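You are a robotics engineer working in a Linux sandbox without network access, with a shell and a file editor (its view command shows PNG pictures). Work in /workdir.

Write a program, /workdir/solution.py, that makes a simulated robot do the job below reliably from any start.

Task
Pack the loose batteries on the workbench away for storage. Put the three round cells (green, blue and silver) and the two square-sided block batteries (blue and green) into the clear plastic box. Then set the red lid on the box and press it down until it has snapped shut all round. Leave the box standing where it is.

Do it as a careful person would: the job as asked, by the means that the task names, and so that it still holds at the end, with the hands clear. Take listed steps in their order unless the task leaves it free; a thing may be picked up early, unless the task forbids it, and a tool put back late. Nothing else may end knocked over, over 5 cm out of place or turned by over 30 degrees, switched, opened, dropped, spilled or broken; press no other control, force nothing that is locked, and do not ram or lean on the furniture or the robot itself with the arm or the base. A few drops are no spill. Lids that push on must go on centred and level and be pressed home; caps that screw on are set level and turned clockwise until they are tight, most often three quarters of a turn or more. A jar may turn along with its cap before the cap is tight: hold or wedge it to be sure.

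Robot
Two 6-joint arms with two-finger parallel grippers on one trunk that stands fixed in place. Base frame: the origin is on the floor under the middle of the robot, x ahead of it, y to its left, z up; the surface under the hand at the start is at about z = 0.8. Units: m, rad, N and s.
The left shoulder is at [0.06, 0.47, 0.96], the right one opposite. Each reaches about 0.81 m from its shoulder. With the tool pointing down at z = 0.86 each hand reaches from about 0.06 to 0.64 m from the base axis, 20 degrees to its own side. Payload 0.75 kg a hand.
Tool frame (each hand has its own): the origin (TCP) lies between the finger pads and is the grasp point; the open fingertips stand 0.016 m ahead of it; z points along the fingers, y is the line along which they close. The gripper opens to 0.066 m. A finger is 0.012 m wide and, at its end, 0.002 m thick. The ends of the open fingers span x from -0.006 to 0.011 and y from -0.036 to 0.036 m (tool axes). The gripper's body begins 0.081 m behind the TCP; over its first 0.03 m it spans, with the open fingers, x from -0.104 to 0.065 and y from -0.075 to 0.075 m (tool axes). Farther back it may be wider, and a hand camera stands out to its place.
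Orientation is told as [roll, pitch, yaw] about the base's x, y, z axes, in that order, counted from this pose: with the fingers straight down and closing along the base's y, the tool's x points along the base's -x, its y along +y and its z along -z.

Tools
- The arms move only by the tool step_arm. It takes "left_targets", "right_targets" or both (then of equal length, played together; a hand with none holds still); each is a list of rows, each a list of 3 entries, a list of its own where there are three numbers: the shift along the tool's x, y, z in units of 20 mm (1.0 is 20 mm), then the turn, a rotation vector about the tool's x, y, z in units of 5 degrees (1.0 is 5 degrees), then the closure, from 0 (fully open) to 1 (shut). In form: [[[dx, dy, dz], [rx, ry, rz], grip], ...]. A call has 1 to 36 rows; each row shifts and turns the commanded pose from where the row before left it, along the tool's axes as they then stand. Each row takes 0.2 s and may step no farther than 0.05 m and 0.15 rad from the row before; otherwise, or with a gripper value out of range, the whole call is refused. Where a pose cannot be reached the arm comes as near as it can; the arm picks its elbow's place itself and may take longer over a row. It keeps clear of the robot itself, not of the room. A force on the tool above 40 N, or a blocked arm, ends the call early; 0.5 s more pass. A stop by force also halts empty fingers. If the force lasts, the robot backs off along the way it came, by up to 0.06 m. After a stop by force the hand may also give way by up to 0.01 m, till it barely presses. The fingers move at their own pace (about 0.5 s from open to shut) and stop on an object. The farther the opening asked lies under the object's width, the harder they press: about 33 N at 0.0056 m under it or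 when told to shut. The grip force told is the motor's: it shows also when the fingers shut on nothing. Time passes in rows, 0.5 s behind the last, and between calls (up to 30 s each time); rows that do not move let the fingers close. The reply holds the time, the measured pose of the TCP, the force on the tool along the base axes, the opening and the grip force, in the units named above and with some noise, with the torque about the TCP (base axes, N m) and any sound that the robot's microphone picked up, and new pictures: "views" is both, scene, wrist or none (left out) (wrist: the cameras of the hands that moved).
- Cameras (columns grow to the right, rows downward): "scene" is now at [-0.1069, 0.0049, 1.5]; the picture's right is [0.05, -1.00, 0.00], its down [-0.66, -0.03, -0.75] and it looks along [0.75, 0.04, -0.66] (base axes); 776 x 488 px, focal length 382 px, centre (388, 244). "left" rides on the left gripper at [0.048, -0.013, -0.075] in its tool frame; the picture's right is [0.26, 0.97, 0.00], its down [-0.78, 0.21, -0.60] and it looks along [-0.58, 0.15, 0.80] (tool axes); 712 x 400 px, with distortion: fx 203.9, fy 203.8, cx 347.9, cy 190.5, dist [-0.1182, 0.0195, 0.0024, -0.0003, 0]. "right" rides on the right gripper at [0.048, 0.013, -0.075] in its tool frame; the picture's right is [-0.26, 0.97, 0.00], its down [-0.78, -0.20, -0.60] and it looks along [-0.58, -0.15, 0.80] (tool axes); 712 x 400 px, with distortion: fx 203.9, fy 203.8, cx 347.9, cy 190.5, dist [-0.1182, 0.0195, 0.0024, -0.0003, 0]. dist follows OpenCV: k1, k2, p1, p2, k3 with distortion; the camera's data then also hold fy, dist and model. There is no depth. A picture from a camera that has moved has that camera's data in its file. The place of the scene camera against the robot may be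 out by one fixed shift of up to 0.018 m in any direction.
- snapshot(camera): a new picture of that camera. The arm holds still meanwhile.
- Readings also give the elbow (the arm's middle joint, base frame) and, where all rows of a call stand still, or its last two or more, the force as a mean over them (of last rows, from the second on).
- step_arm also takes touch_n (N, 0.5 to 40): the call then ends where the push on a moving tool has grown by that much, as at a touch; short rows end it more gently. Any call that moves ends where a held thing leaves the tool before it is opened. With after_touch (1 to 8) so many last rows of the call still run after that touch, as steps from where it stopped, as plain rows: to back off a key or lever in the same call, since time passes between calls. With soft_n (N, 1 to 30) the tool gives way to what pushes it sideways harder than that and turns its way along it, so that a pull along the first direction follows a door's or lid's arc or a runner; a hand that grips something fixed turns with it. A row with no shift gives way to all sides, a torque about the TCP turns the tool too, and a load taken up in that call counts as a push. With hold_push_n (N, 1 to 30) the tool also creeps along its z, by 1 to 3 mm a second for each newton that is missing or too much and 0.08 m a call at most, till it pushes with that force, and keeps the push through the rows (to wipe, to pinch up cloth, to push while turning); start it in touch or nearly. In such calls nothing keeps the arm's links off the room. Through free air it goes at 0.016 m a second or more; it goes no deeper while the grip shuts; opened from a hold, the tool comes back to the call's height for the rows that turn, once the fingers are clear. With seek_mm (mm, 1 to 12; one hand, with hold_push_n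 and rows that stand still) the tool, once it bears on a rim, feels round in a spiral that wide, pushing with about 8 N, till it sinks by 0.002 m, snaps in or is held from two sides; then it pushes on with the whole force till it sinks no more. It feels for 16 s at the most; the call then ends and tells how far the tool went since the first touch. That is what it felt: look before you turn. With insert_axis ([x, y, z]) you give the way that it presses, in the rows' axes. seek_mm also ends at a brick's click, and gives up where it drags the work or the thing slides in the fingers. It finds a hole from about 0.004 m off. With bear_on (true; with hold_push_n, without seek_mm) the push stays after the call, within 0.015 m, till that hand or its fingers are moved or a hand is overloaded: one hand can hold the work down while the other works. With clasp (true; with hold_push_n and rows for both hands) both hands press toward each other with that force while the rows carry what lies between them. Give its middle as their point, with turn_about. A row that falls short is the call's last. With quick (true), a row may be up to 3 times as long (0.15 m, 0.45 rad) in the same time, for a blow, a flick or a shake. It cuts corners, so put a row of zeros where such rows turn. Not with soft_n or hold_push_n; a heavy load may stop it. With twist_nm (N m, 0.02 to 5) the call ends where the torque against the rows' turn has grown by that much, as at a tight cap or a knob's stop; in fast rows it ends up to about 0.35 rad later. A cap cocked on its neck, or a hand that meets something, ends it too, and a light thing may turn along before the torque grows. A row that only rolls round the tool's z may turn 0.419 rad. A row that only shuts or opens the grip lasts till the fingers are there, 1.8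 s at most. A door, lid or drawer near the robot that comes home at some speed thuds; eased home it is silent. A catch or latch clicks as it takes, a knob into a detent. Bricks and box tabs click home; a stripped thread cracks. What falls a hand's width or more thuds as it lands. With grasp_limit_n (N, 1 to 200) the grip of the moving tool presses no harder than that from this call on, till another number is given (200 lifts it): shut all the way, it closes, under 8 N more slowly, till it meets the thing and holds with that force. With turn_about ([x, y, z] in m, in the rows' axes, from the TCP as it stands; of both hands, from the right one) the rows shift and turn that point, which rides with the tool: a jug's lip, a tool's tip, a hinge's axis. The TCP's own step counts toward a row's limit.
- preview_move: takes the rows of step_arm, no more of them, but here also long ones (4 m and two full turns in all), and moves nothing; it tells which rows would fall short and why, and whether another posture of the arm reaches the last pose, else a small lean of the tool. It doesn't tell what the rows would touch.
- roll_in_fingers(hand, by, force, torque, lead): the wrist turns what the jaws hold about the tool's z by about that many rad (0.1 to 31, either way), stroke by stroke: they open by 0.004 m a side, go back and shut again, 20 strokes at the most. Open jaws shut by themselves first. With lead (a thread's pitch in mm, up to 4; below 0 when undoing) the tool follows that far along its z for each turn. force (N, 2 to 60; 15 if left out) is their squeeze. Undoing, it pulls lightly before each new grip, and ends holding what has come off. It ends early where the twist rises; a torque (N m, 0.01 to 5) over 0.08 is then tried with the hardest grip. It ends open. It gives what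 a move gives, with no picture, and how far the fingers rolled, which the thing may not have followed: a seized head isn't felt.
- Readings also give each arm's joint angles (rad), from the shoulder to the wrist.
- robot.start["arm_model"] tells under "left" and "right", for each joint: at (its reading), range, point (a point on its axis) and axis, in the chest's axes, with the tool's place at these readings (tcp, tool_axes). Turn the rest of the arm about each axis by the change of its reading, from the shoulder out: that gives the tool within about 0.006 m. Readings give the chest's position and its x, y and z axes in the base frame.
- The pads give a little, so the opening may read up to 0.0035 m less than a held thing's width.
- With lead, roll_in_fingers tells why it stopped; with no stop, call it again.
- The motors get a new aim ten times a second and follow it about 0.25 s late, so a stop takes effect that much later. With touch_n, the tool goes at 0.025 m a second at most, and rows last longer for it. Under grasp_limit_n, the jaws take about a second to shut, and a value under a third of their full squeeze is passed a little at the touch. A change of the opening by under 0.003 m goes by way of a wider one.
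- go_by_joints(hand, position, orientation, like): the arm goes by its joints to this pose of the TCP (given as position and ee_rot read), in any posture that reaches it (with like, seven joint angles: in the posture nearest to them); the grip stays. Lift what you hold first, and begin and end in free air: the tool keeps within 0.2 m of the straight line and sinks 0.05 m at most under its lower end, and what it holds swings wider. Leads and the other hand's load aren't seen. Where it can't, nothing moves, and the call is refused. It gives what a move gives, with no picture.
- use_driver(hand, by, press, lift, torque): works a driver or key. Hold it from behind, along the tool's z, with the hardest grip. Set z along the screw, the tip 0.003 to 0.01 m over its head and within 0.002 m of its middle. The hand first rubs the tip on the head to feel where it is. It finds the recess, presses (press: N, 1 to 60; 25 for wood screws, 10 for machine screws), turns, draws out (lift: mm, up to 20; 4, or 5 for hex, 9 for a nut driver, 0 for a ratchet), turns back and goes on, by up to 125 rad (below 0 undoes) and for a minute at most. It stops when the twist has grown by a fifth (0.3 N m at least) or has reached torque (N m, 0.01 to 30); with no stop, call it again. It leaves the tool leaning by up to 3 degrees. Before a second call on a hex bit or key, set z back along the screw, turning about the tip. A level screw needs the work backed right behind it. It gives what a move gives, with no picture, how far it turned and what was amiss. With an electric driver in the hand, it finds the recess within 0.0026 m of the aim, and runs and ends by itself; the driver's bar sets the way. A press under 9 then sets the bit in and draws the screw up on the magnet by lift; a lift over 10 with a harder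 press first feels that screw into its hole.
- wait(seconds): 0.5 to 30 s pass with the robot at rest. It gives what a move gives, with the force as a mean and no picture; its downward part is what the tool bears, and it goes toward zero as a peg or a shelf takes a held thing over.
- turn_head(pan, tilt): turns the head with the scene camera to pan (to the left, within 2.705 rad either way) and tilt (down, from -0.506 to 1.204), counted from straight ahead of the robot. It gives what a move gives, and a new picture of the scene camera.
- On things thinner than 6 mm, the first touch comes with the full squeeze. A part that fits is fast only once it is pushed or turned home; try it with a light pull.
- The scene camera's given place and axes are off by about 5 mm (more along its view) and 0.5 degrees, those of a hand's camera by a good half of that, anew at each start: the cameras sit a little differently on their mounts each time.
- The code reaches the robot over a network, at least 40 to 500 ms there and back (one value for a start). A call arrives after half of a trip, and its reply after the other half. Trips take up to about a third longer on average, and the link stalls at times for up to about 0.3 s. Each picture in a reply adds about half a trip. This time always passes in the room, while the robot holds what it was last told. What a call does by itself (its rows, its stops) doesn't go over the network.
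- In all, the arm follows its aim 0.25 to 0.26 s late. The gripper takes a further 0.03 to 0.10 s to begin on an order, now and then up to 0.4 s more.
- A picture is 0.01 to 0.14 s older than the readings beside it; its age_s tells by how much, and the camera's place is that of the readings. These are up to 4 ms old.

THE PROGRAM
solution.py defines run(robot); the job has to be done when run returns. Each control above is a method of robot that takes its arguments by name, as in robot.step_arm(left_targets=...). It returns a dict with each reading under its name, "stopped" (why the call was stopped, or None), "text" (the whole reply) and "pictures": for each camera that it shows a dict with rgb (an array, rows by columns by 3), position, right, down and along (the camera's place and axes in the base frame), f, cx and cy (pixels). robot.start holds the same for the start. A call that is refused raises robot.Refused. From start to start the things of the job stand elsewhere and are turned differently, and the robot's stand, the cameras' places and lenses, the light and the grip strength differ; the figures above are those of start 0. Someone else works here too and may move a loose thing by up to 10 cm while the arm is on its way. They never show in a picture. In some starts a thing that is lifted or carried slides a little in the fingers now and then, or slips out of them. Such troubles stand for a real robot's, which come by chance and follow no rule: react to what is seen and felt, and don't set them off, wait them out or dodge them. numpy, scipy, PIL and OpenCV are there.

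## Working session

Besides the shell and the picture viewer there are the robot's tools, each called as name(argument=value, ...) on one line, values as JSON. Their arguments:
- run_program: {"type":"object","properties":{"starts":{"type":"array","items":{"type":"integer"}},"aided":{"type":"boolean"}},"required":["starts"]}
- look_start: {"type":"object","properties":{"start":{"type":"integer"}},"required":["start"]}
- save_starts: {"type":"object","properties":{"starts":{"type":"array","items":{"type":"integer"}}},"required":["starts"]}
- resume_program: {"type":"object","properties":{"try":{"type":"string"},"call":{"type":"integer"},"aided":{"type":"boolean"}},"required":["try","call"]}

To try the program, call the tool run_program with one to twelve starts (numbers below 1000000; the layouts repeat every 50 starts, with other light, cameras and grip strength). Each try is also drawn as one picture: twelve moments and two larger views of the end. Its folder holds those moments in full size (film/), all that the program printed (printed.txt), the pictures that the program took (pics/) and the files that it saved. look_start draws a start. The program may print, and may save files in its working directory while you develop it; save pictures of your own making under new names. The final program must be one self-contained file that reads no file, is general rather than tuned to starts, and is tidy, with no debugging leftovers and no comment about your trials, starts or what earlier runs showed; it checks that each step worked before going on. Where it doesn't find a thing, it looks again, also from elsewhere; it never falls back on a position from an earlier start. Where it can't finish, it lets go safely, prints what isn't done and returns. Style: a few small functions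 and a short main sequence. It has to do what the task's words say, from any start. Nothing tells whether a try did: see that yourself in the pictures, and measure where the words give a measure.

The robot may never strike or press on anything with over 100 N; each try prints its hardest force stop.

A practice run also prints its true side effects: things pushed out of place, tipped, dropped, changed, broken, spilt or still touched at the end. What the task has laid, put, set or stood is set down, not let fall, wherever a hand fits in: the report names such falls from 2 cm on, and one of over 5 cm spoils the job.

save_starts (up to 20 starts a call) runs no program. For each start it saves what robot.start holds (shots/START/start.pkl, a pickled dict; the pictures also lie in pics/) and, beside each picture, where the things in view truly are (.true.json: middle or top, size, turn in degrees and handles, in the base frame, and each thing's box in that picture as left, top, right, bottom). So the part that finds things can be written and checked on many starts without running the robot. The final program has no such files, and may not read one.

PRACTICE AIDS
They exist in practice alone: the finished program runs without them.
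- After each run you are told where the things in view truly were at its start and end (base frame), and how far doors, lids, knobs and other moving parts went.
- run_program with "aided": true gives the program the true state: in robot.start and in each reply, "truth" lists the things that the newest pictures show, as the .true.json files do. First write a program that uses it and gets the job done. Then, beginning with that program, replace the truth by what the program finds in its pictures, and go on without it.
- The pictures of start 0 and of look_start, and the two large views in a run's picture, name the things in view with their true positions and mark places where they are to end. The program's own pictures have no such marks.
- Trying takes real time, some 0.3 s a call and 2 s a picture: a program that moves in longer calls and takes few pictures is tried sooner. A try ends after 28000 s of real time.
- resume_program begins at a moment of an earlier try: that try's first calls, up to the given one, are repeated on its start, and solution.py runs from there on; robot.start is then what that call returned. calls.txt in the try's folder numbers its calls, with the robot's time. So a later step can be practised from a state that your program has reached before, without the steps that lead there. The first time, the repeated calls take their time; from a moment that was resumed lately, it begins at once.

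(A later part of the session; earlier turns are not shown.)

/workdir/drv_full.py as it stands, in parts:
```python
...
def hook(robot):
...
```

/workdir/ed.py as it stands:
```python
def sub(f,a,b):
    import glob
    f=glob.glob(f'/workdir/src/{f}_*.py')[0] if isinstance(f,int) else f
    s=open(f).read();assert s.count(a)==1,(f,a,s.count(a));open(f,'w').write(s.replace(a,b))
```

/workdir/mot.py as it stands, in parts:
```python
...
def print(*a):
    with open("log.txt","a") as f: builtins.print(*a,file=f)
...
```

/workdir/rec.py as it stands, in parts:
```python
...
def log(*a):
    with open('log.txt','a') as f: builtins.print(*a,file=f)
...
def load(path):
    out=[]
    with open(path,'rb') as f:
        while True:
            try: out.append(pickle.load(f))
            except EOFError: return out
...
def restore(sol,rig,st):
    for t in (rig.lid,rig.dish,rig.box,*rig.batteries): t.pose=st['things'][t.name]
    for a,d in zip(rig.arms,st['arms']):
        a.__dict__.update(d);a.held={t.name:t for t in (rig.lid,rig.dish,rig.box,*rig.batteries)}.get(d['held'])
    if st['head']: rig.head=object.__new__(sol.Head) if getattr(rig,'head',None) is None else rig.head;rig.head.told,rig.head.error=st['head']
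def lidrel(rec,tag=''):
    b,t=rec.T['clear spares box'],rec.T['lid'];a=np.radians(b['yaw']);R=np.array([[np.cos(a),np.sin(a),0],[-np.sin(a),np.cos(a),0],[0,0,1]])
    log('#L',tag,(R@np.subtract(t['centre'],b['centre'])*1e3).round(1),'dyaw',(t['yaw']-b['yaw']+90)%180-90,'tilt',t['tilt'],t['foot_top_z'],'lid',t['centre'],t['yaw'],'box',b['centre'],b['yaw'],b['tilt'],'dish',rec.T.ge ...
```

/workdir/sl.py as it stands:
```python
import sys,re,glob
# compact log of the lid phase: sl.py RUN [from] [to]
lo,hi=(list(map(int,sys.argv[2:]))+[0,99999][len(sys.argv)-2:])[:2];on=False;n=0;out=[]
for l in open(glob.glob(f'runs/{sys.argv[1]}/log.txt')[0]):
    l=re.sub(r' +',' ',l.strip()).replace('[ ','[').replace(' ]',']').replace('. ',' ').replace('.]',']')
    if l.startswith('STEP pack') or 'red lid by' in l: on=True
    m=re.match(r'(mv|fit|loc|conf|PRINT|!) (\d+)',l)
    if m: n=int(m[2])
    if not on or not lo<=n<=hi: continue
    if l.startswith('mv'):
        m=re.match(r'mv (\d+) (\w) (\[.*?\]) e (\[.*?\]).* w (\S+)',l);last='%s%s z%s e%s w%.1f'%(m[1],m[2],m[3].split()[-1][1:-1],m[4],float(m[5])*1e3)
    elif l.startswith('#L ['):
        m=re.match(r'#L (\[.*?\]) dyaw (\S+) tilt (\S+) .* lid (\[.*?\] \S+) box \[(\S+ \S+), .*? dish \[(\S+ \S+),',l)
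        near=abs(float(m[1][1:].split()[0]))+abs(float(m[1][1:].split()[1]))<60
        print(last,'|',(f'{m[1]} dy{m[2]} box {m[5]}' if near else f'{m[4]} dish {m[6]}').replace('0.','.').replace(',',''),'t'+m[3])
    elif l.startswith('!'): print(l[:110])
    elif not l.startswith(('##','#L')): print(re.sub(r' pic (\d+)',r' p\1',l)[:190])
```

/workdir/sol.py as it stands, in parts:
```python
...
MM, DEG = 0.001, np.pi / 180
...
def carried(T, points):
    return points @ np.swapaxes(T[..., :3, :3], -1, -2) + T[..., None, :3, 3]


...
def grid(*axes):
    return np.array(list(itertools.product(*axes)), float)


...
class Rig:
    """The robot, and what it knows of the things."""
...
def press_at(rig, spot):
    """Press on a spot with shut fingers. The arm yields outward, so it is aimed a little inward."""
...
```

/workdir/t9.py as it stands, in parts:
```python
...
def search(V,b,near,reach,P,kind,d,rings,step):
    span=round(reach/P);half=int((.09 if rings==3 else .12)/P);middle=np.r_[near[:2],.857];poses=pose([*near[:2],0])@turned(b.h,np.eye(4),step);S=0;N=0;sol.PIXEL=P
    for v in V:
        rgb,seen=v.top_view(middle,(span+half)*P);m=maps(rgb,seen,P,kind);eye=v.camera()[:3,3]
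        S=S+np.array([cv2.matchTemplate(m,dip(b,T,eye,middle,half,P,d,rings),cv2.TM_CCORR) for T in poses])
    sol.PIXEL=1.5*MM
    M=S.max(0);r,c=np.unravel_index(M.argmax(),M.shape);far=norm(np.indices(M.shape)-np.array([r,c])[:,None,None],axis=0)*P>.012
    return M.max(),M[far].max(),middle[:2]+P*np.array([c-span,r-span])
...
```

```bash
cd /workdir && cat > sl2.py <<'E'
import sys,subprocess,re
# even more compact lid log
o=subprocess.run(['python3','sl.py',*sys.argv[1:]],capture_output=True,text=True).stdout.split('\n');prev=None
for i,l in enumerate(o):
    if l.startswith('conf') : continue
    if re.search(r' w3[56]\.\d ',l) and re.search(r' w3[56]\.\d ',o[i+1]): continue
    l=re.sub(r"\[0\.\d+ -?0\.\d+ 0\.\d+\] ",'',l);l=l.replace("', '"," ").replace("'",'').replace('red ','').replace('clear ','');l=re.sub(r' dish \S+ \S+','',l)
    print(l[:150])
E
python3 sl2.py 037_start0 0 620
```

```text
STEP pack True 201 t 355.3
loc 213 p52 lid True 0.52 yaw 90.5 tilt 0.0 ERR [1.1 1.9 -0.1] 0.5 tt 0 [58/222 146/251 31/66] 2.5s
fit 213 p52 lid by [-0.2 0 -1.4] [0 -0.4 0] yaw 90.5 tilt 0.4 ERR [0.9 1.9 -1.5] 0.5 tt 0 [122/222 117/249 28/66]
loc 213 p52 box True 0.40 yaw 8.7 tilt 0.0 ERR [2.2 2.1 -0.2] 0.7 tt 0 [0/0 18/153 196/344] 2.4s
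fit 219 p54 lid by [1.1 0.4 -0.5] [-0.4 -0.3 -0.2] yaw 90.3 tilt 0.8 ERR [2 2.3 -2] 0.3 tt 0 [73/191]
226r z.8497 e[-1.4 0.7 -2.2] w36.1 | [.41 -.24 .85] -9.0 t0
228r z.851 e[-0.3 1.3 1.3] w24.4 | [.411 -.24 .851] -91.0 t1
230r z.871 e[-0.7 3.5 -0.7] w17.0 | [.418 -.24 .86] -94.0 t9
232r z.8711 e[-0.4 1.8 0] w16.8 | [.417 -.238 .86] -93.0 t9
234r z.8719 e[0.1 1.5 0.8] w16.1 | [.417 -.237 .86] -93.0 t9
236r z.9264 e[-1.6 1.7 -4.3] w15.9 | [.417 -.243 .914] -93.0 t10
238r z.9284 e[-2 1.3 -2.4] w15.9 | [.409 -.249 .917] -148.0 t10
fit 248 p68 lid by [8.9 -9.8 0.3] [-1.9 1.3 -3.9] yaw 31.7 tilt 10.8 ERR [6.9 1.4 -1.1] -0.3 tt 11 [18/55 150/199 18/153]
249r z.931 e[-2.8 1.9 -1.5] w15.9 | [.402 -.237 .922] -144.0 t9
251r z.9326 e[0 1.5 0.1] w15.9 | [.405 -.237 .923] -144.0 t9
253r z.885 e[-1.1 2 2.6] w15.9 | [.403 -.236 .876] -144.0 t8
255r z.8705 e[-0.6 1 3.1] w15.9 | [.403 -.237 .862] -144.0 t8
257r z.8688 e[-0.8 1 1.4] w15.9 | [.403 -.237 .861] -144.0 t8
259r z.8721 e[0.5 0.1 3.3] w65.1 | [.399 -.241 .859] -145.0 t7
loc 282 p79 lid True 0.51 yaw 35.6 tilt 0.0 ERR [1.5 2.1 -0.1] 0.6 tt 0 [16/224 12/228 142/233 92/236 38/66] 4.1s
fit 282 p79 lid by [-0.2 -0.1 1] [-1.4 -1.2 -0.3] yaw 35.4 tilt 1.8 ERR [1.3 2 0.9] 0.4 tt 0 [53/222 52/227 148/232 48/238 37/67]
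loc 282 p79 box True 0.24 yaw 9.7 tilt 0.0 ERR [5.4 2.2 -0.2] 1.7 tt 0 [79/154 76/158 26/150 0/0 143/344] 3.5s
fit 293 p81 lid by [1 -2.6 -0.8] yaw 35.7 tilt 1.6 ERR [2.3 -0.6 0.1] 0.7 tt 0 [66/196]
300r z.8518 e[-0.9 0.8 -0.5] w35.9 | [.401 -.235 .85] -145.0 t0
302r z.852 e[-0.4 0 0.2] w20.5 | [.401 -.235 .853] -145.0 t2
304r z.8691 e[0.7 -0.2 -1.1] w16.8 | [.405 -.237 .86] -145.0 t7
306r z.8691 e[-0.1 -0 -0] w16.3 | [.405 -.237 .86] -145.0 t7
308r z.869 e[-0.1 0 -0.1] w15.9 | [.405 -.237 .86] -145.0 t7
310r z.9282 e[-2.1 0.7 -2.4] w15.6 | [.402 -.234 .915] -146.0 t10
312r z.9279 e[-0.9 -1.5 -2.7] w15.6 | [-5.5 3.8 83] dy-1.0 box .378 -.019 t10
fit 322 p95 lid by [1.2 -1.7 -1.9] [-0.9 0.2 -0.9] yaw 8.5 tilt 8.9 ERR [1.3 2.1 0.9] 1.5 tt 10 [40/57 124/202 112/161]
loc 322 p95 box True 0.26 yaw 8.7 tilt 0.0 ERR [3.3 2.6 -0.2] 0.7 tt 0 [47/114 77/192] 1.4s
323r z.8871 e[-0.9 -0.8 -1.6] w15.6 | [-6.5 -3.1 50] dy.0 box .378 -.019 t5
fit 330 p99 lid by [0.9 -0.4 -0.3] [-0.3 -0.1 -0] yaw 9.5 tilt 3.7 ERR [3.1 1.7 0.7] 1.5 tt 5 [41/59 122/199 97/163]
331r z.8873 e[-1.3 0.2 -1.6] w15.6 | [-4.8 -5.4 50] dy1.0 box .378 -.019 t5
333r z.8873 e[0.6 -1.1 -1.6] w15.6 | [-7.5 -3 50] dy.0 box .378 -.019 t5
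335r z.8884 e[-0.9 -0.2 -0.5] w15.6 | [-5.6 -4.3 51] dy1.0 box .378 -.019 t5
337r z.8811 e[0.5 -0.2 -0.7] w15.6 | [-7.6 -4 44] dy.0 box .378 -.019 t5
339r z.8812 e[0.1 -2.9 -0.6] w15.6 | [-.1 -1 43] dy.0 box .378 -.019 t5
341r z.8741 e[2 0.4 1.2] w15.6 | [-1.5 -2.8 37] dy-1.0 box .378 -.018 t5
343r z.871 e[-1.7 -0.9 -1.9] w15.6 | [-1 .1 35] dy.0 box .375 -.024 t4
345r z.8714 e[-0.1 -0.4 -1.5] w15.6 | [-1 .1 35] dy.0 box .376 -.024 t4
347r z.8719 e[0 -0 0.5] w21.6 | [-1 .1 35] dy1.0 box .376 -.024 t4
loc 372 p113 lid True 0.55 yaw 9.2 tilt 3.8 ERR [2.7 1.4 -0.5] 0.2 tt 4 [167/243 118/266 91/266 100/272 48/67] 4.6s
fit 372 p113 lid by [-0 0.2 1.1] [2.4 0.3 0] yaw 9.4 tilt 3.8 ERR [2.7 1.6 0.6] 0.4 tt 4 [161/244 135/265 159/268 227/272 53/67]
fit 380 p115 lid by [0 1.1 0.3] [0.9 -0.9 -0] yaw 9.4 tilt 3.4 ERR [2.7 2.7 0.9] 0.4 tt 4 [136/191]
385r z.8697 e[0.6 0.5 -0.7] w35.7 | [-1 .1 35] dy1.0 box .376 -.024 t4
387r z.8695 e[0.8 -0.7 -0.1] w19.8 | [-1.7 2.3 40] dy1.0 box .375 -.023 t12
389r z.8852 e[-0.6 -1.8 -2.3] w17.9 | [-3.3 -1.5 35] dy1.0 box .373 -.026 t8
391r z.8857 e[0.1 -0 0.5] w17.0 | [-3.4 -2.5 35] dy1.0 box .373 -.026 t8
393r z.8857 e[1.2 -0.6 0] w16.1 | [-4.3 -1.3 35] dy1.0 box .373 -.026 t9
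395r z.9303 e[1.1 0.3 0.3] w15.6 | [-9.8 -8.3 83] dy-1.0 box .369 -.032 t11
397r z.9283 e[1.5 -0.2 -1.8] w15.6 | [-14.8 -13.4 81] dy-1.0 box .369 -.032 t12
fit 407 p128 lid by [-1.5 2.4 -4] [-3 2.4 1.3] yaw 10.4 tilt 12.0 ERR [2.6 2.1 0.8] 0.4 tt 12 [42/56 162/203 27/156]
loc 407 p128 box True 0.27 yaw 12.2 tilt 0.0 ERR [2.1 3.3 -0.2] 1.2 tt 0 [41/115 56/165] 1.6s
PRINT 407 cover: the box was moved
409r z.9614 e[1 0.2 2.2] w15.6 | [-15.8 -13.2 114] dy-1.0 box .369 -.032 t11
411r z.9615 e[0.9 -1.5 0.7] w15.6 | [-1.2 -5.2 112] dy-1.0 box .369 -.032 t14
413r z.9501 e[0.2 -2.8 -0.6] w15.6 | [-9.8 -3.2 101] dy-1.0 box .369 -.032 t14
415r z.9517 ew15.6 | [-9.4 -6.3 103] dy-1.0 box .369 -.032 t14
417r z.9055 e[0.6 0.1 4.8] w15.6 | [-1.4 -6.1 57] dy-1.0 box .369 -.032 t13
419r z.8906 e[1.5 1.2 4.8] w15.9 | [-13.3 -5.6 46] dy-3.0 box .369 -.032 t9
421r z.8889 e[1.6 0.2 3.2] w15.9 | [-13.1 -4.6 46] dy-3.0 box .369 -.032 t9
423r z.889 e[-0 0.1 0.1] w33.8 | [-13.1 -4.6 40] dy-3.0 box .369 -.032 t10
loc 447 p141 lid True 0.40 yaw 9.4 tilt 12.7 ERR [3 2.4 2.2] 1.4 tt 10 [53/279 32/250 29/275 116/284 31/62] 4.1s
fit 447 p141 lid by [-0.7 -0.3 -1.1] [-3.9 -5.9 -0.2] yaw 8.4 tilt 9.4 ERR [2.4 2.1 1.1] 0.4 tt 10 [217/280 135/253 185/271 239/285 48/65]
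fit 454 p143 lid by [0.4 -0.7 1] [-0.1 -0.6 0.1] yaw 8.5 tilt 9.0 ERR [2.8 1.4 2.1] 0.5 tt 10 [163/190]
461r z.8868 e[-1.9 -0.1 -1.3] w35.9 | [-13.1 -4.6 40] dy-3.0 box .369 -.032 t10
463r z.8864 e[-1.2 0.1 -0.4] w18.9 | [-12.1 -4.8 42] dy-3.0 box .369 -.032 t5
466r z.9036 e[0 -0.1 -0.2] w16.3 | [-17 -3.8 47] dy-4.0 box .369 -.032 t16
468r z.9035 e[-0 -0.1 -0.1] w15.6 | [-17 -3.8 47] dy-4.0 box .369 -.032 t16
470r z.9289 e[-1.2 0.8 -1.2] w15.6 | [-16.3 -5 87] dy-4.0 box .369 -.032 t8
472r z.9289 e[-1.1 0.8 -1.1] w15.6 | [-17.4 -1.9 86] dy-2.0 box .369 -.032 t9
fit 482 p156 lid by [4.5 -2.4 -1.6] [-0.9 -1.5 0.6] yaw 10.5 tilt 7.1 ERR [4.2 -0.3 -0.5] 1.5 tt 8 [20/58 102/197 109/158]
loc 482 p156 box True 0.26 yaw 11.5 tilt 0.0 ERR [2.7 2.9 -0.2] 0.5 tt 0 [37/119 74/209] 1.5s
PRINT 482 cover: the box was moved
484r z.9633 e[-0.3 0.9 2.6] w15.6 | [-18.8 -12.7 122] dy-2.0 box .369 -.032 t8
486r z.9768 e[-1.1 0.2 -1.7] w15.6 | [-17 -3.8 120] dy-5.0 box .369 -.032 t16
488r z.9679 e[-0.5 0.2 -0.6] w15.6 | [-17.2 -4.8 111] dy-4.0 box .369 -.032 t16
490r z.9177 e[-1.2 0.6 -0.8] w15.6 | [-16.3 -5 61] dy-4.0 box .369 -.032 t16
492r z.9037 e[-0.2 -0 0.2] w15.6 | [-17 -3.8 47] dy-4.0 box .369 -.032 t16
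494r z.9048 e[0.1 0.1 1.1] w33.6 | [-2.4 -.1 34] dy-1.0 box .369 -.032 t5
loc 510 p165 lid True 0.58 yaw 11.7 tilt 0.0 ERR [1.1 0.9 -3.1] 1.7 tt 5 [95/223 36/260 46/68] 2.1s
fit 510 p165 lid by [1.9 1.2 3.1] [-1.8 5.1 -1.4] yaw 10.2 tilt 5.4 ERR [3 2.1 0] 0.2 tt 5 [140/219 205/268 50/65]
fit 517 p167 lid by [-0.1 -1.6 2.1] [1.2 -1.2 0.4] yaw 10.7 tilt 3.9 ERR [2.9 0.5 2.2] 0.7 tt 5 [139/192]
524r z.8728 e[-0.6 -0.5 -1.2] w35.9 | [-21.4 -.3 34] dy.0 box .371 -.029 t5
526r z.8719 e[-0.1 -0.2 -0.9] w27.1 | [-21.4 -.3 36] dy.0 box .372 -.027 t3
528r z.8898 e[-1.5 -0.6 -1.6] w0.0 | [-23.2 .2 34] dy.0 box .374 -.022 t5
530r z.89 ew0.0 | [-23.2 .2 34] dy.0 box .374 -.022 t5
532r z.89 e[-0.4 0.2 -0] w0.0 | [-23.2 .2 34] dy.0 box .374 -.022 t5
PRINT 533 cover: the fingers missed the lid
534r z.8898 e[-0.4 0.2 -0.2] w12.0 | [-23.2 .2 34] dy.0 box .374 -.022 t5
loc 558 p181 lid True 0.57 yaw 8.7 tilt 0.0 ERR [0.6 1.5 -3.1] 0.7 tt 5 [149/279 39/278 51/256 64/261 44/67] 4.5s
fit 558 p181 lid by [1.8 1 4.1] [-0.5 4.9 -0.1] yaw 8.6 tilt 5.0 ERR [2.4 2.5 1] 0.6 tt 5 [179/274 147/285 161/258 222/262 52/65]
fit 565 p183 lid by [0.3 0.3 -0.4] [-1.4 -0.1 0.3] yaw 8.7 tilt 5.2 ERR [2.7 2.8 0.6] 0.7 tt 5 [103/199]
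578l z.8586 e[-1.4 -1.6 -1.4] w36.1 | [-23.2 .2 34] dy.0 box .374 -.022 t5
580l z.8595 e[-0.9 -1.5 0.9] w18.4 | [-25.3 -.5 44] dy-1.0 box .374 -.022 t14
582l z.8752 e[-3.7 -2.5 -1.4] w18.4 | [-23.4 -1.2 68] dy-4.0 box .374 -.023 t21
584l z.8753 e[-0.2 -0.2 0.1] w17.9 | [-23.4 -1.2 68] dy-4.0 box .374 -.023 t21
586l z.8754 e[-0.1 -0.2 0.1] w17.5 | [-23.4 -1.2 68] dy-4.0 box .374 -.023 t21
588l z.93 e[-1.7 -0.8 0.7] w17.5 | [-22.4 -1.3 115] dy-3.0 box .374 -.023 t16
590l z.9286 e[1.1 -0.5 -0.7] w17.5 | [-9.5 -11.9 114] dy-2.0 box .374 -.023 t17
fit 600 p200 lid by [3.6 4.8 0.6] [-11.2 -3.6 -3.1] yaw 8.7 tilt 15.5 ERR [4.7 -2.1 -26.1] 3.7 tt 17 [26/66 11/192 26/185]
PRINT 600 cover: the lid is not where it should be
602l z.9568 e[-0.5 0.5 -2.6] w17.5 | [-7.5 -12.2 142] dy-2.0 box .374 -.023 t16
604l z.9504 e[-4.1 -2.2 -0] w17.5 | [-18.2 -8.8 143] dy-4.0 box .374 -.023 t21
606l z.939 e[-1.2 -1.4 -1.4] w17.5 | [-21.2 -8.5 131] dy-4.0 box .374 -.023 t21
608l z.8886 e[-2.3 -1.7 -1.7] w17.5 | [-21.2 -8.5 81] dy-4.0 box .374 -.023 t21
610l z.8754 e[-0.1 -1.5 -0] w17.5 | [-23.2 -8.2 68] dy-4.0 box .374 -.023 t21
612l z.8755 e[-0.1 0.1 0.1] w35.4 | [-17.7 -4.9 42] dy-3.0 box .374 -.023 t5
```

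```bash
cd /workdir && python3 sl2.py 037_start3 0 470 | grep -v "^loc.*box" | sed 's/ e\[[^]]*\]//' | cut -c1-110;
```

```text
STEP pack True 191 t 370.8
loc 211 p52 lid True 0.60 yaw 90.3 tilt 0.0 ERR [1.1 0.4 -0.1] 0.3 tt 0 [97/256 126/266 152/245 112/240 43/72]
fit 211 p52 lid by [0.1 0.1 -0.8] [0.3 0.1 -0.1] yaw 90.2 tilt 0.3 ERR [1.1 0.5 -0.9] 0.2 tt 0 [130/256 141/26
fit 219 p54 lid by [0.4 -1 0.7] [0.2 -1.1 -0.1] yaw 90.1 tilt 1.1 ERR [1.5 -0.5 -0.2] 0.1 tt 0 [94/217]
224r z.8523 w36.0 | [.31 -.14 .85] -9.0 t0
226r z.8544 w18.8 | [.31 -.137 .85] -91.0 t0
228r z.871 w17.1 | [.31 -.136 .858] -92.0 t8
230r z.8711 w16.5 | [.309 -.135 .858] -91.0 t8
232r z.8712 w15.7 | [.309 -.135 .858] -91.0 t8
234r z.9299 w15.7 | [.313 -.135 .916] -92.0 t9
236r z.9307 w15.7 | [.311 -.134 .914] -63.0 t10
fit 247 p67 lid by [-0.2 4.5 -3.9] [-1.2 -1 -2.1] yaw 117.6 tilt 9.9 ERR [1.2 1.1 0.2] 0.6 tt 11 [44/59 127/21
248r z.9367 w15.7 | [.31 -.139 .922] -6.0 t9
250r z.8885 w15.7 | [.311 -.137 .874] -6.0 t9
252r z.8738 w15.7 | [.309 -.137 .86] -6.0 t9
254r z.8737 w15.7 | [.309 -.137 .86] -6.0 t9
256r z.8733 w66.1 | [.31 -.138 .85] -6.0 t0
loc 280 p77 lid True 0.58 yaw 120.1 tilt 0.0 ERR [0.9 0.1 -0.1] 0.1 tt 0 [95/239 112/242 88/234 143/251 37/71]
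fit 280 p77 lid by [-0 -0.3 0.1] [0.6 -0.2 -0] yaw 120.1 tilt 0.7 ERR [0.9 -0.2 -0] 0.1 tt 0 [109/239 125/240 
fit 289 p79 lid by [1 -0.3 -0.5] [-0.4 -0.6 -0.1] yaw 120.0 tilt 0.9 ERR [2 -0.5 -0.5] -0.0 tt 0 [71/204]
302r z.8523 w36.0 | [.31 -.138 .85] -6.0 t0
304r z.8527 w21.5 | [.31 -.138 .85] -6.0 t0
306r z.8714 w17.1 | [.31 -.137 .86] -6.0 t8
308r z.8716 w16.5 | [.31 -.137 .86] -6.0 t8
310r z.8721 w15.7 | [.309 -.136 .861] -6.0 t8
312r z.9303 w15.7 | [.31 -.14 .918] -6.0 t8
314r z.9309 w15.7 | [1 -.1 87] dy.0 box .282 .024 t9
fit 324 p96 lid by [-0.5 0 -1] [-2.2 -0.4 1] yaw -175.3 tilt 9.8 ERR 0.7 tt 9 [61/72 145/207 47/165]
325r z.8853 w15.7 | [-3.6 5.3 50] dy-1.0 box .282 .024 t3
fit 332 p100 lid by [-0.6 -0.3 -0.7] [-0.2 -0.5 -0.1] yaw -176.3 tilt 4.3 ERR [1.2 -0.1 -0.4] 0.7 tt 3 [53/67 
333r z.886 w15.7 | [-3.7 4.3 52] dy-1.0 box .282 .024 t3
335r z.8902 w15.7 | [-3.7 4.3 56] dy-1.0 box .282 .024 t3
337r z.8895 w15.7 | [-3.7 4.3 55] dy-1.0 box .282 .024 t3
339r z.8872 w15.7 | [-3.7 4.3 53] dy-1.0 box .282 .024 t3
341r z.8799 w15.7 | [-2.6 5.2 46] dy-1.0 box .282 .024 t3
343r z.8794 w15.7 | [.3 5 45] dy-1.0 box .282 .024 t2
345r z.8745 w15.7 | [1.4 5.9 40] dy-1.0 box .285 .025 t4
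347r z.8744 w15.7 | [1.1 .9 40] dy-1.0 box .286 .023 t4
349r z.8728 w15.7 | [-.1 -1 40] dy-1.0 box .286 .023 t1
351r z.8762 w21.7 | [.2 3 36] dy-1.0 box .286 .022 t9
loc 375 p115 lid True 0.56 yaw 3.5 tilt 0.0 ERR [0.4 0.5 -5.1] -0.5 tt 9 [96/253 31/233 130/265 21/217 52/73] 
fit 375 p115 lid by [0.4 0.5 4.2] [-8.7 -0.8 0.8] yaw 4.3 tilt 8.8 ERR [0.8 1 -0.9] 0.3 tt 9 [198/257 134/238 
fit 381 p117 lid by [1.6 -1 0.6] [0.1 -0.1 -0.1] yaw 4.1 tilt 8.7 ERR [2.4 -0 -0.3] 0.1 tt 9 [127/182]
394r z.874 w36.0 | [.2 3 36] dy.0 box .286 .022 t9
396r z.876 w21.2 | [.2 3 37] dy.0 box .286 .023 t6
398r z.8896 w16.8 | [-2.6 5.2 43] dy.0 box .286 .023 t10
400r z.8897 w16.2 | [-2.6 5.2 43] dy.0 box .286 .023 t10
402r z.8898 w15.7 | [-2.6 5.2 43] dy.0 box .286 .023 t10
404r z.9298 w15.7 | [-2.6 5.2 90] dy-1.0 box .286 .023 t5
406r z.929 w15.7 | [-6.7 4.5 89] dy-1.0 box .286 .023 t5
fit 416 p134 lid by [-1.1 2 0.9] [0.1 2.7 -0.4] yaw 3.5 tilt 5.8 ERR [0.8 0.7 -1] 0.5 tt 6 [59/72 149/208 55/1
417r z.8899 w15.7 | [-1.6 5.8 53] dy.0 box .286 .023 t3
fit 424 p138 lid by [-1.1 0.4 0.1] yaw 4.5 tilt 3.5 ERR [0.8 0.9 -0.2] 0.5 tt 3 [52/70 125/186 76/151]
425r z.8891 w15.7 | [-7.6 6.5 51] dy-1.0 box .286 .023 t3
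427r z.8924 w15.7 | [-8.6 5.6 54] dy-1.0 box .286 .023 t4
429r z.882 w15.7 | [-8.7 4.6 44] dy-1.0 box .286 .023 t4
431r z.8836 w15.7 | [-2.7 4.2 46] dy.0 box .286 .023 t3
433r z.8749 w15.7 | [-.6 6.1 37] dy-1.0 box .286 .023 t6
435r z.8775 w15.7 | [0 0 38] dy.0 box .286 .022 t6
437r z.8739 w15.7 | [0 0 35] dy.0 box .286 .02 t4
439r z.8744 ew21.7 | [0 0 34] dy.0 box .286 .02 t4
loc 463 p151 lid True 0.78 yaw 3.2 tilt 0.0 ERR [0.6 0.5 -0.1] 0.2 tt 0 [171/252 56/226 194/266 157/218 63/73]
fit 463 p151 lid by [-0.1 0.2 -0.8] yaw 3.4 tilt 0.7 ERR [0.5 0.6 -0.9] 0.4 tt 0 [199/253 121/226 192/266 159/
STEP cover True 463 t 846.6
! 466 step_arm None [heard: snap]
```

```bash
cd /workdir && python3 sl2.py 037_start4 0 450 | grep -v "^loc.*box" | sed 's/ e\[[^]]*\]//' | cut -c1-110;
```

```text
STEP pack True 194 t 454.1
loc 215 p52 lid True 0.49 yaw 89.5 tilt 0.0 ERR [6.9 -2.9 -0.1] -0.5 tt 0 [99/220 106/229 22/221 28/243 39/68]
fit 215 p52 lid by [-1.4 -0 -0.5] [0.3 -2 -1.8] yaw 87.7 tilt 2.0 ERR [5.5 -3 -0.6] -2.3 tt 0 [106/221 62/229 
fit 242 p59 lid by [1.4 1.6 0.2] [-0.3 -0.1 -0.2] yaw 87.5 tilt 2.0 ERR [6.9 -1.3 -0.4] -2.5 tt 0 [81/190]
247r z.8517 w35.8 | [.41 -.14 .85] -9.0 t0
249r z.8519 ew20.8 | [.41 -.14 .85] -9.0 t0
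251r z.8686 w17.9 | [.407 -.138 .868] -89.0 t7
253r z.868 w17.3 | [.407 -.136 .867] -89.0 t7
255r z.8674 w16.6 | [.406 -.135 .866] -89.0 t7
257r z.9297 w16.6 | [.407 -.14 .928] -89.0 t5
259r z.9292 w16.6 | [-3.1 4.1 96] dy3.0 box .413 .045 t5
fit 269 p72 lid by [-2.2 -4.6 6.5] [5.4 2.7 3.7] yaw 157.2 tilt 5.7 ERR [5.3 -1.9 0.3] 0.2 tt 5 [37/62 126/190
270r z.8844 w16.6 | [2.2 -4.5 47] dy.0 box .413 .045 t3
fit 277 p76 lid by [-0.2 -0.2 -0.7] [-0.6 -0.7 0.5] yaw 154.3 tilt 4.5 ERR [6.2 -2.5 -0.3] 0.3 tt 3 [50/60 129
278r z.8868 w16.6 | [3.6 -2.7 50] dy.0 box .413 .045 t3
280r z.8873 w16.6 | [3.6 -2.7 51] dy.0 box .413 .045 t3
282r z.8884 w16.6 | [4 -3.6 52] dy.0 box .413 .045 t3
284r z.8847 w16.6 | [3.1 -4.1 48] dy.0 box .413 .045 t3
286r z.8799 w16.6 | [-0 -4.5 43] dy.0 box .413 .045 t3
288r z.8767 w16.6 | [-1.8 -5.3 40] dy.0 box .413 .045 t5
290r z.8782 w16.6 | [-.9 -.4 41] dy-1.0 box .414 .043 t5
292r z.8783 w16.6 | [.4 -.9 42] dy-1.0 box .414 .042 t2
294r z.88 w22.7 | [.8 -4 37] dy-2.0 box .414 .042 t10
loc 317 p90 lid True 0.51 yaw 153.4 tilt 0.0 ERR [5.1 -2.5 -5.1] -0.6 tt 9 [145/277 87/270 20/229 36/237 38/67
fit 317 p90 lid by [0.3 0 5.2] [-8.9 3.9 0.1] yaw 153.5 tilt 9.8 ERR [5.4 -2.5 0.1] -0.5 tt 9 [203/280 194/279
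fit 324 p92 lid by [-0.1 1.2 -0.1] yaw 153.9 tilt 8.9 ERR [5.3 -1.3 -0] -0.1 tt 9 [174/216]
337l z.8617 w35.8 | [-.1 -4.5 36] dy-1.0 box .414 .042 t9
339l z.8642 w18.6 | [.3 -5.4 36] dy-1.0 box .414 .042 t10
341l z.8822 w17.0 | [-2.6 -8.8 45] dy-1.0 box .413 .042 t13
343l z.882 w16.6 | [-2.6 -8.8 46] dy-1.0 box .413 .042 t13
345l z.8812 w16.0 | [-2.6 -8.8 45] dy-1.0 box .413 .042 t13
347l z.9275 w16.0 | [-1.6 -6.2 85] dy-1.0 box .413 .042 t8
349l z.9282 w16.0 | [-2.5 -6.6 85] dy.0 box .413 .042 t9
fit 359 p109 lid by [2.5 0.8 -0.3] [-0.9 -0.2 2.1] yaw 156.3 tilt 8.1 ERR [5.8 -3.5 0.4] 0.3 tt 9 [38/49 166/1
360l z.8895 w16.0 | [-3.5 2.8 53] dy-2.0 box .413 .042 t4
fit 367 p113 lid by [0.3 -0.1 -0.5] [0.2 0.4 -0] yaw 153.7 tilt 3.9 ERR [7 -3.7 0.3] -0.3 tt 4 [23/49 151/208 
368l z.888 w15.7 | [-4.9 1.1 51] dy-2.0 box .413 .042 t4
370l z.889 w15.7 | [-4.5 .2 53] dy-2.0 box .413 .042 t4
372l z.8876 w15.7 | [-3.6 .6 51] dy-2.0 box .413 .042 t4
374l z.8802 w15.7 | [-2.7 -1.2 43] dy-2.0 box .413 .042 t4
376l z.8805 w16.0 | [-.5 -1.3 42] dy-2.0 box .411 .045 t5
378l z.8744 w16.0 | [-.8 1.8 37] dy.0 box .411 .047 t6
380l z.8735 w15.7 | [-.4 .9 37] dy.0 box .408 .048 t6
382l z.8729 w15.7 | [0 0 36] dy.0 box .408 .048 t4
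384l z.877 w21.8 | [-.9 -.4 36] dy.0 box .408 .048 t5
loc 406 p127 lid True 0.63 yaw 154.9 tilt 0.0 ERR [6.6 -1.3 -2.1] 1.9 tt 3 [47/234 99/285 112/233 128/236 50/6
fit 406 p127 lid by [-0.8 -0.8 2.7] [-3.2 -1.6 -1.7] yaw 153.3 tilt 3.5 ERR [5.8 -2.1 0.6] 0.3 tt 3 [178/241 2
fit 412 p129 lid by [-0.4 1.3 -0.7] yaw 153.7 tilt 3.4 ERR [5.4 -0.9 -0.1] 0.7 tt 3 [116/199]
421l z.8602 w35.8 | [0 0 33] dy-1.0 box .408 .048 t3
423l z.8623 w19.2 | [1.3 -.5 34] dy.0 box .408 .048 t4
425l z.8775 w17.6 | [-2.7 .9 33] dy1.0 box .407 .05 t5
427l z.8758 w16.6 | [-1.8 1.4 33] dy.0 box .407 .05 t5
429l z.8756 w16.0 | [-1.8 1.4 33] dy.0 box .407 .05 t5
431l z.927 w15.7 | [-1.6 2 82] dy-3.0 box .401 .054 t10
433l z.9272 w15.7 | [-18.8 .7 82] dy-2.0 box .401 .054 t10
fit 443 p144 lid by [2.3 1.1 -4.9] yaw 154.5 tilt 9.0 ERR [5.6 -2.9 -0.4] -0.5 tt 10 [29/48 175/197 70/175]
PRINT 443 cover: the box was moved
445l z.9585 w15.7 | [-19.2 1.6 113] dy-2.0 box .401 .054 t10
447l z.952 w15.7 | [-8.8 2.8 111] dy-3.0 box .401 .054 t7
449l z.9411 w15.7 | [-9.3 1.5 100] dy-3.0 box .401 .054 t8
```

```bash
cd /workdir && cat >> drv_full.py <<'E'
def resume_at(robot,run,call):
    rec=hook(robot);rig=sol.Rig(rec);st=None
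    with open(f'/workdir/runs/{run}/log.pkl','rb') as f:
        while True:
            try: l=pickle.load(f)
            except EOFError: break
            if l['n']>call: break
            st=l['state']
    restore(sol,rig,st);rec.snapshot(camera='scene');log('STEP pack');return rec,rig
E
cat > solution.py <<'E'
import sys,os,glob
sys.path.insert(0,'/workdir')
import drv_full,sol
from sol import *
from rec import *
def run(robot):
    s=os.getcwd().split('start')[-1].split('_')[0]
    rec,rig=drv_full.resume_at(robot,'037_start'+s,{'0':372,'3':375,'4':406}[s])
    lidrel(rec)
    for spot in carried(rig.lid.pose, grid((0, 40, -40), (0,), (6,)) * MM):
        sol.press_at(rig, spot);rec.snapshot(camera='scene');rec.snapshot(camera='left');rec.snapshot(camera='right');lidrel(rec)
E
python3 -c "import solution"
```

```text
(no output)
```

resume_program(try="037_start0", call=372, aided=true)

```text
start 0: the program crashed; ended at 655 s after 1 calls; force stops 0; side effects: none; picture: runs/038_start0/film.png
truly, at the start (base frame, m): green rechargeable cell middle [0.5, 0.1, 0.807], turned 0.0 degrees; clear spares box middle [0.382, -0.017, 0.83], turned -171.0 degrees; blue rechargeable cell middle [0.44, 0.1, 0.807], turned 0.0 degrees; silver rechargeable cell middle [0.38, 0.1, 0.807], turned 0.0 degrees; block battery middle [0.545, 0.098, 0.824], turned -146.0 degrees; block battery middle [0.363, -0.104, 0.824], turned 168.0 degrees; lid middle [0.41, -0.24, 0.85], turned -90.0 degrees; steel parts dish middle [0.41, -0.24, 0.821], turned -90.0 degrees; soldering iron cord middle [0.628, -0.045, 0.808]; brass wool tip cleaner middle [0.66, -0.215, 0.814], turned -90.0 degrees; red spare board middle [0.6, 0.095, 0.804], turned -79.0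 degrees; circuit board with a cold joint middle [0.65, -0.33, 0.806], turned -84.0 degrees
truly, at the end (base frame, m): green rechargeable cell middle [0.385, -0.021, 0.811], turned 18.0 degrees; clear spares box middle [0.376, -0.024, 0.83], turned -172.0 degrees; blue rechargeable cell middle [0.401, -0.017, 0.811], turned 19.0 degrees; silver rechargeable cell middle [0.428, -0.018, 0.811], turned 4.0 degrees; block battery middle [0.342, -0.041, 0.828], turned -173.0 degrees; block battery middle [0.361, -0.013, 0.828], turned 98.0 degrees; purple spare board middle [0.595, -0.505, 0.804], turned -113.0 degrees; steel parts dish middle [0.409, -0.237, 0.821], turned -88.0 degrees; black spare board middle [0.595, 0.405, 0.804], turned -116.0 degrees; pliers middle [0.681, -0.572, 0.807], turned 2.0 degrees; parts scale tare button middle [0.624, -0.725, 0.819], slid to -0.0 (shut 0.0, open 0.002); circuit board with a cold joint middle [0.65, -0.33, 0.806], turned -84.0 degrees
truly, parts that move: parts scale tare button slides from 0 (shut) to 2 (open) mm: -0 at the start, -0 to -0 on the way, -0 at the end; heat dial turns from -125 (shut) to 125 (open) degrees: -125 at the start, -125 to -125 on the way, -125 at the end; soldering station switch turns from -10 (shut) to 10 (open) degrees: -10 at the start, -10 to -10 on the way, -10 at the end
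Traceback (most recent call last):
  File "solution.py", line 9, in run
    lidrel(rec)
    ~~~~~~^^^^^
  File "/workdir/rec.py", line 72, in lidrel
    b,t=rec.T['clear spares box'],rec.T['lid'];a=np.radians(b['yaw']);R=np.array([[np.cos(a),np.sin(a),0],[-np.sin(a),np.cos(a),0],[0,0,1]])
                                  ~~~~~^^^^^^^
KeyError: 'lid'
```

resume_program(try="037_start3", call=375, aided=true)

```text
start 3: the program crashed; ended at 708 s after 1 calls; force stops 0; side effects: none; picture: runs/039_start3/film.png
truly, at the start (base frame, m): green rechargeable cell middle [0.4, 0.2, 0.807], turned 0.0 degrees; clear spares box middle [0.28, 0.025, 0.83], turned 4.0 degrees; blue rechargeable cell middle [0.34, 0.2, 0.807], turned 0.0 degrees; silver rechargeable cell middle [0.28, 0.2, 0.807], turned 0.0 degrees; block battery middle [0.37, 0.131, 0.824], turned -96.0 degrees; block battery middle [0.419, 0.018, 0.824], turned -156.0 degrees; lid middle [0.31, -0.14, 0.85], turned -90.0 degrees; steel parts dish middle [0.31, -0.14, 0.821], turned -90.0 degrees; soldering iron cord middle [0.528, 0.055, 0.808]; brass wool tip cleaner middle [0.56, -0.115, 0.814], turned -90.0 degrees; red spare board middle [0.5, 0.195, 0.804], turned -79.0 degrees; circuit board with a cold joint middle [0.55, -0.23, 0.806], turned -84.0 degrees; soldering iron middle [0.65, -0.035, 0.838], turned 90.0 degrees; solder reel middle [0.645, -0.115, 0.813], turned -77.0 degrees; touch stylus middle [0.581, 0.331, 0.804], turned 104.0 degrees; heat dial middle [0.63, 0.1, 0.83], turned to -125.0 degrees (shut -125.0, open 125.0)
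truly, at the end (base frame, m): green rechargeable cell middle [0.29, 0.024, 0.811], turned 14.0 degrees; clear spares box middle [0.286, 0.022, 0.83], turned 4.0 degrees; blue rechargeable cell middle [0.312, 0.025, 0.811], turned 14.0 degrees; silver rechargeable cell middle [0.337, 0.024, 0.811], turned 3.0 degrees; block battery middle [0.237, 0.019, 0.828], turned -86.0 degrees; block battery middle [0.263, 0.02, 0.828], turned 94.0 degrees; black spare board middle [0.495, 0.505, 0.804], turned -116.0 degrees; purple spare board middle [0.495, -0.405, 0.804], turned -113.0 degrees; pliers middle [0.581, -0.471, 0.807], turned 2.0 degrees; marker pen middle [0.56, 0.43, 0.809], turned -20.0 degrees; parts scale middle [0.61, -0.57, 0.809], turned -90.0 degrees; touch stylus middle [0.581, 0.331, 0.804], turned 104.0 degrees; stub aerial middle [0.647, 0.433, 0.804], turned 14.0 degrees; flux pen middle [0.604, -0.313, 0.807], turned -97.0 degrees; usb extender middle [0.681, 0.452, 0.804], turned -17.0 degrees; circuit board with a cold joint middle [0.55, -0.23, 0.806], turned -84.0 degrees
truly, parts that move: heat dial turns from -125 (shut) to 125 (open) degrees: -125 at the start, -125 to -125 on the way, -125 at the end; fan rotor turns from 0 (shut) to 360 (open) degrees: -0 at the start, -0 to -0 on the way, -0 at the end
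Traceback (most recent call last):
  File "solution.py", line 9, in run
    lidrel(rec)
    ~~~~~~^^^^^
  File "/workdir/rec.py", line 72, in lidrel
    b,t=rec.T['clear spares box'],rec.T['lid'];a=np.radians(b['yaw']);R=np.array([[np.cos(a),np.sin(a),0],[-np.sin(a),np.cos(a),0],[0,0,1]])
                                  ~~~~~^^^^^^^
KeyError: 'lid'
```

resume_program(try="037_start4", call=406, aided=true)

```text
start 4: the program crashed; ended at 953 s after 1 calls; force stops 0; side effects: none; picture: runs/040_start4/film.png
truly, at the start (base frame, m): green rechargeable cell middle [0.5, 0.2, 0.807], turned 0.0 degrees; clear spares box middle [0.411, 0.044, 0.83], turned 154.0 degrees; blue rechargeable cell middle [0.44, 0.2, 0.807], turned 0.0 degrees; silver rechargeable cell middle [0.38, 0.2, 0.807], turned 0.0 degrees; block battery middle [0.561, 0.082, 0.824], turned -128.0 degrees; block battery middle [0.554, -0.061, 0.824], turned -131.0 degrees; lid middle [0.41, -0.14, 0.85], turned -90.0 degrees; steel parts dish middle [0.41, -0.14, 0.821], turned -90.0 degrees; red spare board middle [0.6, 0.195, 0.804], turned -79.0 degrees; brass wool tip cleaner middle [0.66, -0.115, 0.814], turned -90.0 degrees; soldering iron cord middle [0.628, 0.055, 0.808]; circuit board with a cold joint middle [0.65, -0.23, 0.806], turned -84.0 degrees; touch stylus middle [0.681, 0.331, 0.804], turned 104.0 degrees; marker pen middle [0.66, 0.43, 0.809], turned -20.0 degrees; black spare board middle [0.595, 0.505, 0.804], turned -116.0 degrees; soldering iron middle [0.75, -0.035, 0.838], turned 90.0 degrees
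truly, at the end (base frame, m): green rechargeable cell middle [0.415, 0.045, 0.811], turned 164.0 degrees; clear spares box middle [0.408, 0.048, 0.83], turned 154.0 degrees; blue rechargeable cell middle [0.436, 0.038, 0.811], turned -16.0 degrees; silver rechargeable cell middle [0.453, 0.025, 0.811], turned -25.0 degrees; block battery middle [0.411, 0.026, 0.842], turned 155.0 degrees; black spare board middle [0.595, 0.505, 0.804], turned -116.0 degrees; purple spare board middle [0.595, -0.405, 0.804], turned -113.0 degrees; parts scale tare button middle [0.624, -0.625, 0.819], slid to -0.0 (shut 0.0, open 0.002); marker pen middle [0.66, 0.43, 0.809], turned -20.0 degrees; pliers middle [0.681, -0.471, 0.807], turned 2.0 degrees
truly, parts that move: parts scale tare button slides from 0 (shut) to 2 (open) mm: -0 at the start, -0 to -0 on the way, -0 at the end; heat dial turns from -125 (shut) to 125 (open) degrees: -125 at the start, -125 to -125 on the way, -125 at the end
Traceback (most recent call last):
  File "solution.py", line 9, in run
    lidrel(rec)
    ~~~~~~^^^^^
  File "/workdir/rec.py", line 72, in lidrel
    b,t=rec.T['clear spares box'],rec.T['lid'];a=np.radians(b['yaw']);R=np.array([[np.cos(a),np.sin(a),0],[-np.sin(a),np.cos(a),0],[0,0,1]])
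                                  ~~~~~^^^^^^^
KeyError: 'lid'
```

```bash
cd /workdir; for d in runs/03[89]_* runs/040_*; do echo $d; grep -E "^#L|!" $d/log.txt | cut -c1-160; done
```

```text
runs/038_start0
runs/039_start3
runs/040_start4
```

```bash
cd /workdir && python3 - <<'E'
from ed import sub
sub('rec.py',"def lidrel(rec,tag=''):\n","def lidrel(rec,tag=''):\n    if 'lid' not in rec.T or 'clear spares box' not in rec.T: return\n")
E
python3 -c "import solution"
```

```text
(no output)
```

resume_program(try="037_start0", call=372, aided=true)

```text
start 0: the program ran to its end; ended at 683 s after 24 calls; force stops 0; side effects: none; picture: runs/041_start0/film.png
truly, at the start (base frame, m): green rechargeable cell middle [0.5, 0.1, 0.807], turned 0.0 degrees; clear spares box middle [0.382, -0.017, 0.83], turned -171.0 degrees; blue rechargeable cell middle [0.44, 0.1, 0.807], turned 0.0 degrees; silver rechargeable cell middle [0.38, 0.1, 0.807], turned 0.0 degrees; block battery middle [0.545, 0.098, 0.824], turned -146.0 degrees; block battery middle [0.363, -0.104, 0.824], turned 168.0 degrees; lid middle [0.41, -0.24, 0.85], turned -90.0 degrees; steel parts dish middle [0.41, -0.24, 0.821], turned -90.0 degrees; soldering iron cord middle [0.628, -0.045, 0.808]; brass wool tip cleaner middle [0.66, -0.215, 0.814], turned -90.0 degrees; red spare board middle [0.6, 0.095, 0.804], turned -79.0 degrees; circuit board with a cold joint middle [0.65, -0.33, 0.806], turned -84.0 degrees
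truly, at the end (base frame, m): clear spares box middle [0.38, -0.018, 0.83], turned -172.0 degrees; lid middle [0.382, -0.018, 0.865], turned -171.0 degrees; steel parts dish middle [0.409, -0.237, 0.821], turned -88.0 degrees; soldering iron cord middle [0.628, -0.045, 0.808]; red spare board middle [0.6, 0.095, 0.804], turned -79.0 degrees; large nut middle [0.588, -0.19, 0.803], turned -90.0 degrees; large washer middle [0.603, -0.225, 0.801], turned -10.0 degrees; wing nut middle [0.608, -0.265, 0.807], turned -50.0 degrees; black spare board middle [0.595, 0.405, 0.804], turned -116.0 degrees; brass wool tip cleaner middle [0.66, -0.215, 0.814], turned -90.0 degrees; heat dial middle [0.73, 0.0, 0.83], turned to -125.0 degrees (shut -125.0, open 125.0); soldering station switch middle [0.734, 0.038, 0.827], turned to -10.0 degrees (shut -10.0, open 10.0); soldering iron middle [0.75, -0.135, 0.838], turned 90.0 degrees; touch stylus middle [0.681, 0.231, 0.804], turned 104.0 degrees; cross screwdriver middle [0.74, 0.155, 0.815], turned -6.0 degrees; circuit board with a cold joint middle [0.65, -0.33, 0.806], turned -84.0 degrees
truly, parts that move: parts scale tare button slides from 0 (shut) to 2 (open) mm: -0 at the start, -0 to -0 on the way, -0 at the end; heat dial turns from -125 (shut) to 125 (open) degrees: -125 at the start, -125 to -125 on the way, -125 at the end; soldering station switch turns from -10 (shut) to 10 (open) degrees: -10 at the start, -10 to -10 on the way, -10 at the end
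```

resume_program(try="037_start3", call=375, aided=true)

```text
start 3: the program ran to its end; ended at 737 s after 23 calls; force stops 0; side effects: none; picture: runs/042_start3/film.png
truly, at the start (base frame, m): green rechargeable cell middle [0.4, 0.2, 0.807], turned 0.0 degrees; clear spares box middle [0.28, 0.025, 0.83], turned 4.0 degrees; blue rechargeable cell middle [0.34, 0.2, 0.807], turned 0.0 degrees; silver rechargeable cell middle [0.28, 0.2, 0.807], turned 0.0 degrees; block battery middle [0.37, 0.131, 0.824], turned -96.0 degrees; block battery middle [0.419, 0.018, 0.824], turned -156.0 degrees; lid middle [0.31, -0.14, 0.85], turned -90.0 degrees; steel parts dish middle [0.31, -0.14, 0.821], turned -90.0 degrees; soldering iron cord middle [0.528, 0.055, 0.808]; brass wool tip cleaner middle [0.56, -0.115, 0.814], turned -90.0 degrees; red spare board middle [0.5, 0.195, 0.804], turned -79.0 degrees; circuit board with a cold joint middle [0.55, -0.23, 0.806], turned -84.0 degrees; soldering iron middle [0.65, -0.035, 0.838], turned 90.0 degrees; solder reel middle [0.645, -0.115, 0.813], turned -77.0 degrees; touch stylus middle [0.581, 0.331, 0.804], turned 104.0 degrees; heat dial middle [0.63, 0.1, 0.83], turned to -125.0 degrees (shut -125.0, open 125.0)
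truly, at the end (base frame, m): clear spares box middle [0.287, 0.02, 0.83], turned 4.0 degrees; lid middle [0.288, 0.021, 0.864], turned 4.0 degrees; steel parts dish middle [0.311, -0.135, 0.821], turned -88.0 degrees; large nut middle [0.488, -0.09, 0.803], turned -90.0 degrees; soldering iron cord middle [0.528, 0.055, 0.808]; large washer middle [0.503, -0.125, 0.801], turned -10.0 degrees; red spare board middle [0.5, 0.195, 0.804], turned -79.0 degrees; wing nut middle [0.508, -0.165, 0.807], turned -50.0 degrees; brass wool tip cleaner middle [0.56, -0.115, 0.814], turned -90.0 degrees; purple spare board middle [0.495, -0.405, 0.804], turned -113.0 degrees; soldering iron middle [0.65, -0.035, 0.838], turned 90.0 degrees; heat dial middle [0.63, 0.1, 0.83], turned to -125.0 degrees (shut -125.0, open 125.0); soldering station switch middle [0.634, 0.138, 0.827], turned to -10.0 degrees (shut -10.0, open 10.0); pliers middle [0.581, -0.471, 0.807], turned 2.0 degrees; circuit board with a cold joint middle [0.55, -0.23, 0.806], turned -84.0 degrees; iron stand middle [0.661, -0.035, 0.827], turned -90.0 degrees
truly, parts that move: heat dial turns from -125 (shut) to 125 (open) degrees: -125 at the start, -125 to -125 on the way, -125 at the end; soldering station switch turns from -10 (shut) to 10 (open) degrees: -10 at the start, -10 to -10 on the way, -10 at the end
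```

```bash
cd /workdir; for d in runs/04[12]_*; do echo $d; grep -E "^#L|!" $d/log.txt | cut -c1-160; done
```

```text
runs/041_start0
#L  [-0.9  1.1 35. ] dyaw 1.0 tilt 4 [0.85, 0.879] lid [0.378, -0.023, 0.865] -171.0 box [0.377, -0.022, 0.83] -172.0 0 dish [0.409, -0.237, 0.821]
#L  [-1.   0.2 35. ] dyaw 0.0 tilt 4 [0.85, 0.879] lid [0.379, -0.021, 0.865] -171.0 box [0.378, -0.021, 0.83] -171.0 0 dish [0.409, -0.237, 0.821]
#L  [-2.   0.3 35. ] dyaw 1.0 tilt 4 [0.85, 0.879] lid [0.382, -0.018, 0.865] -171.0 box [0.38, -0.018, 0.83] -172.0 0 dish [0.409, -0.237, 0.821]
runs/042_start3
#L  [ 1.2  2.9 36. ] dyaw 0.0 tilt 9 [0.849, 0.882] lid [0.287, 0.025, 0.866] 4.0 box [0.286, 0.022, 0.83] 4.0 0 dish [0.311, -0.135, 0.821]
#L  [ 0.1  2.  36. ] dyaw 0.0 tilt 9 [0.85, 0.882] lid [0.287, 0.023, 0.866] 4.0 box [0.287, 0.021, 0.83] 4.0 0 dish [0.311, -0.135, 0.821]
#L  [ 1.1  0.9 34. ] dyaw 0.0 tilt 4 [0.849, 0.879] lid [0.288, 0.021, 0.864] 4.0 box [0.287, 0.02, 0.83] 4.0 0 dish [0.311, -0.135, 0.821]
```

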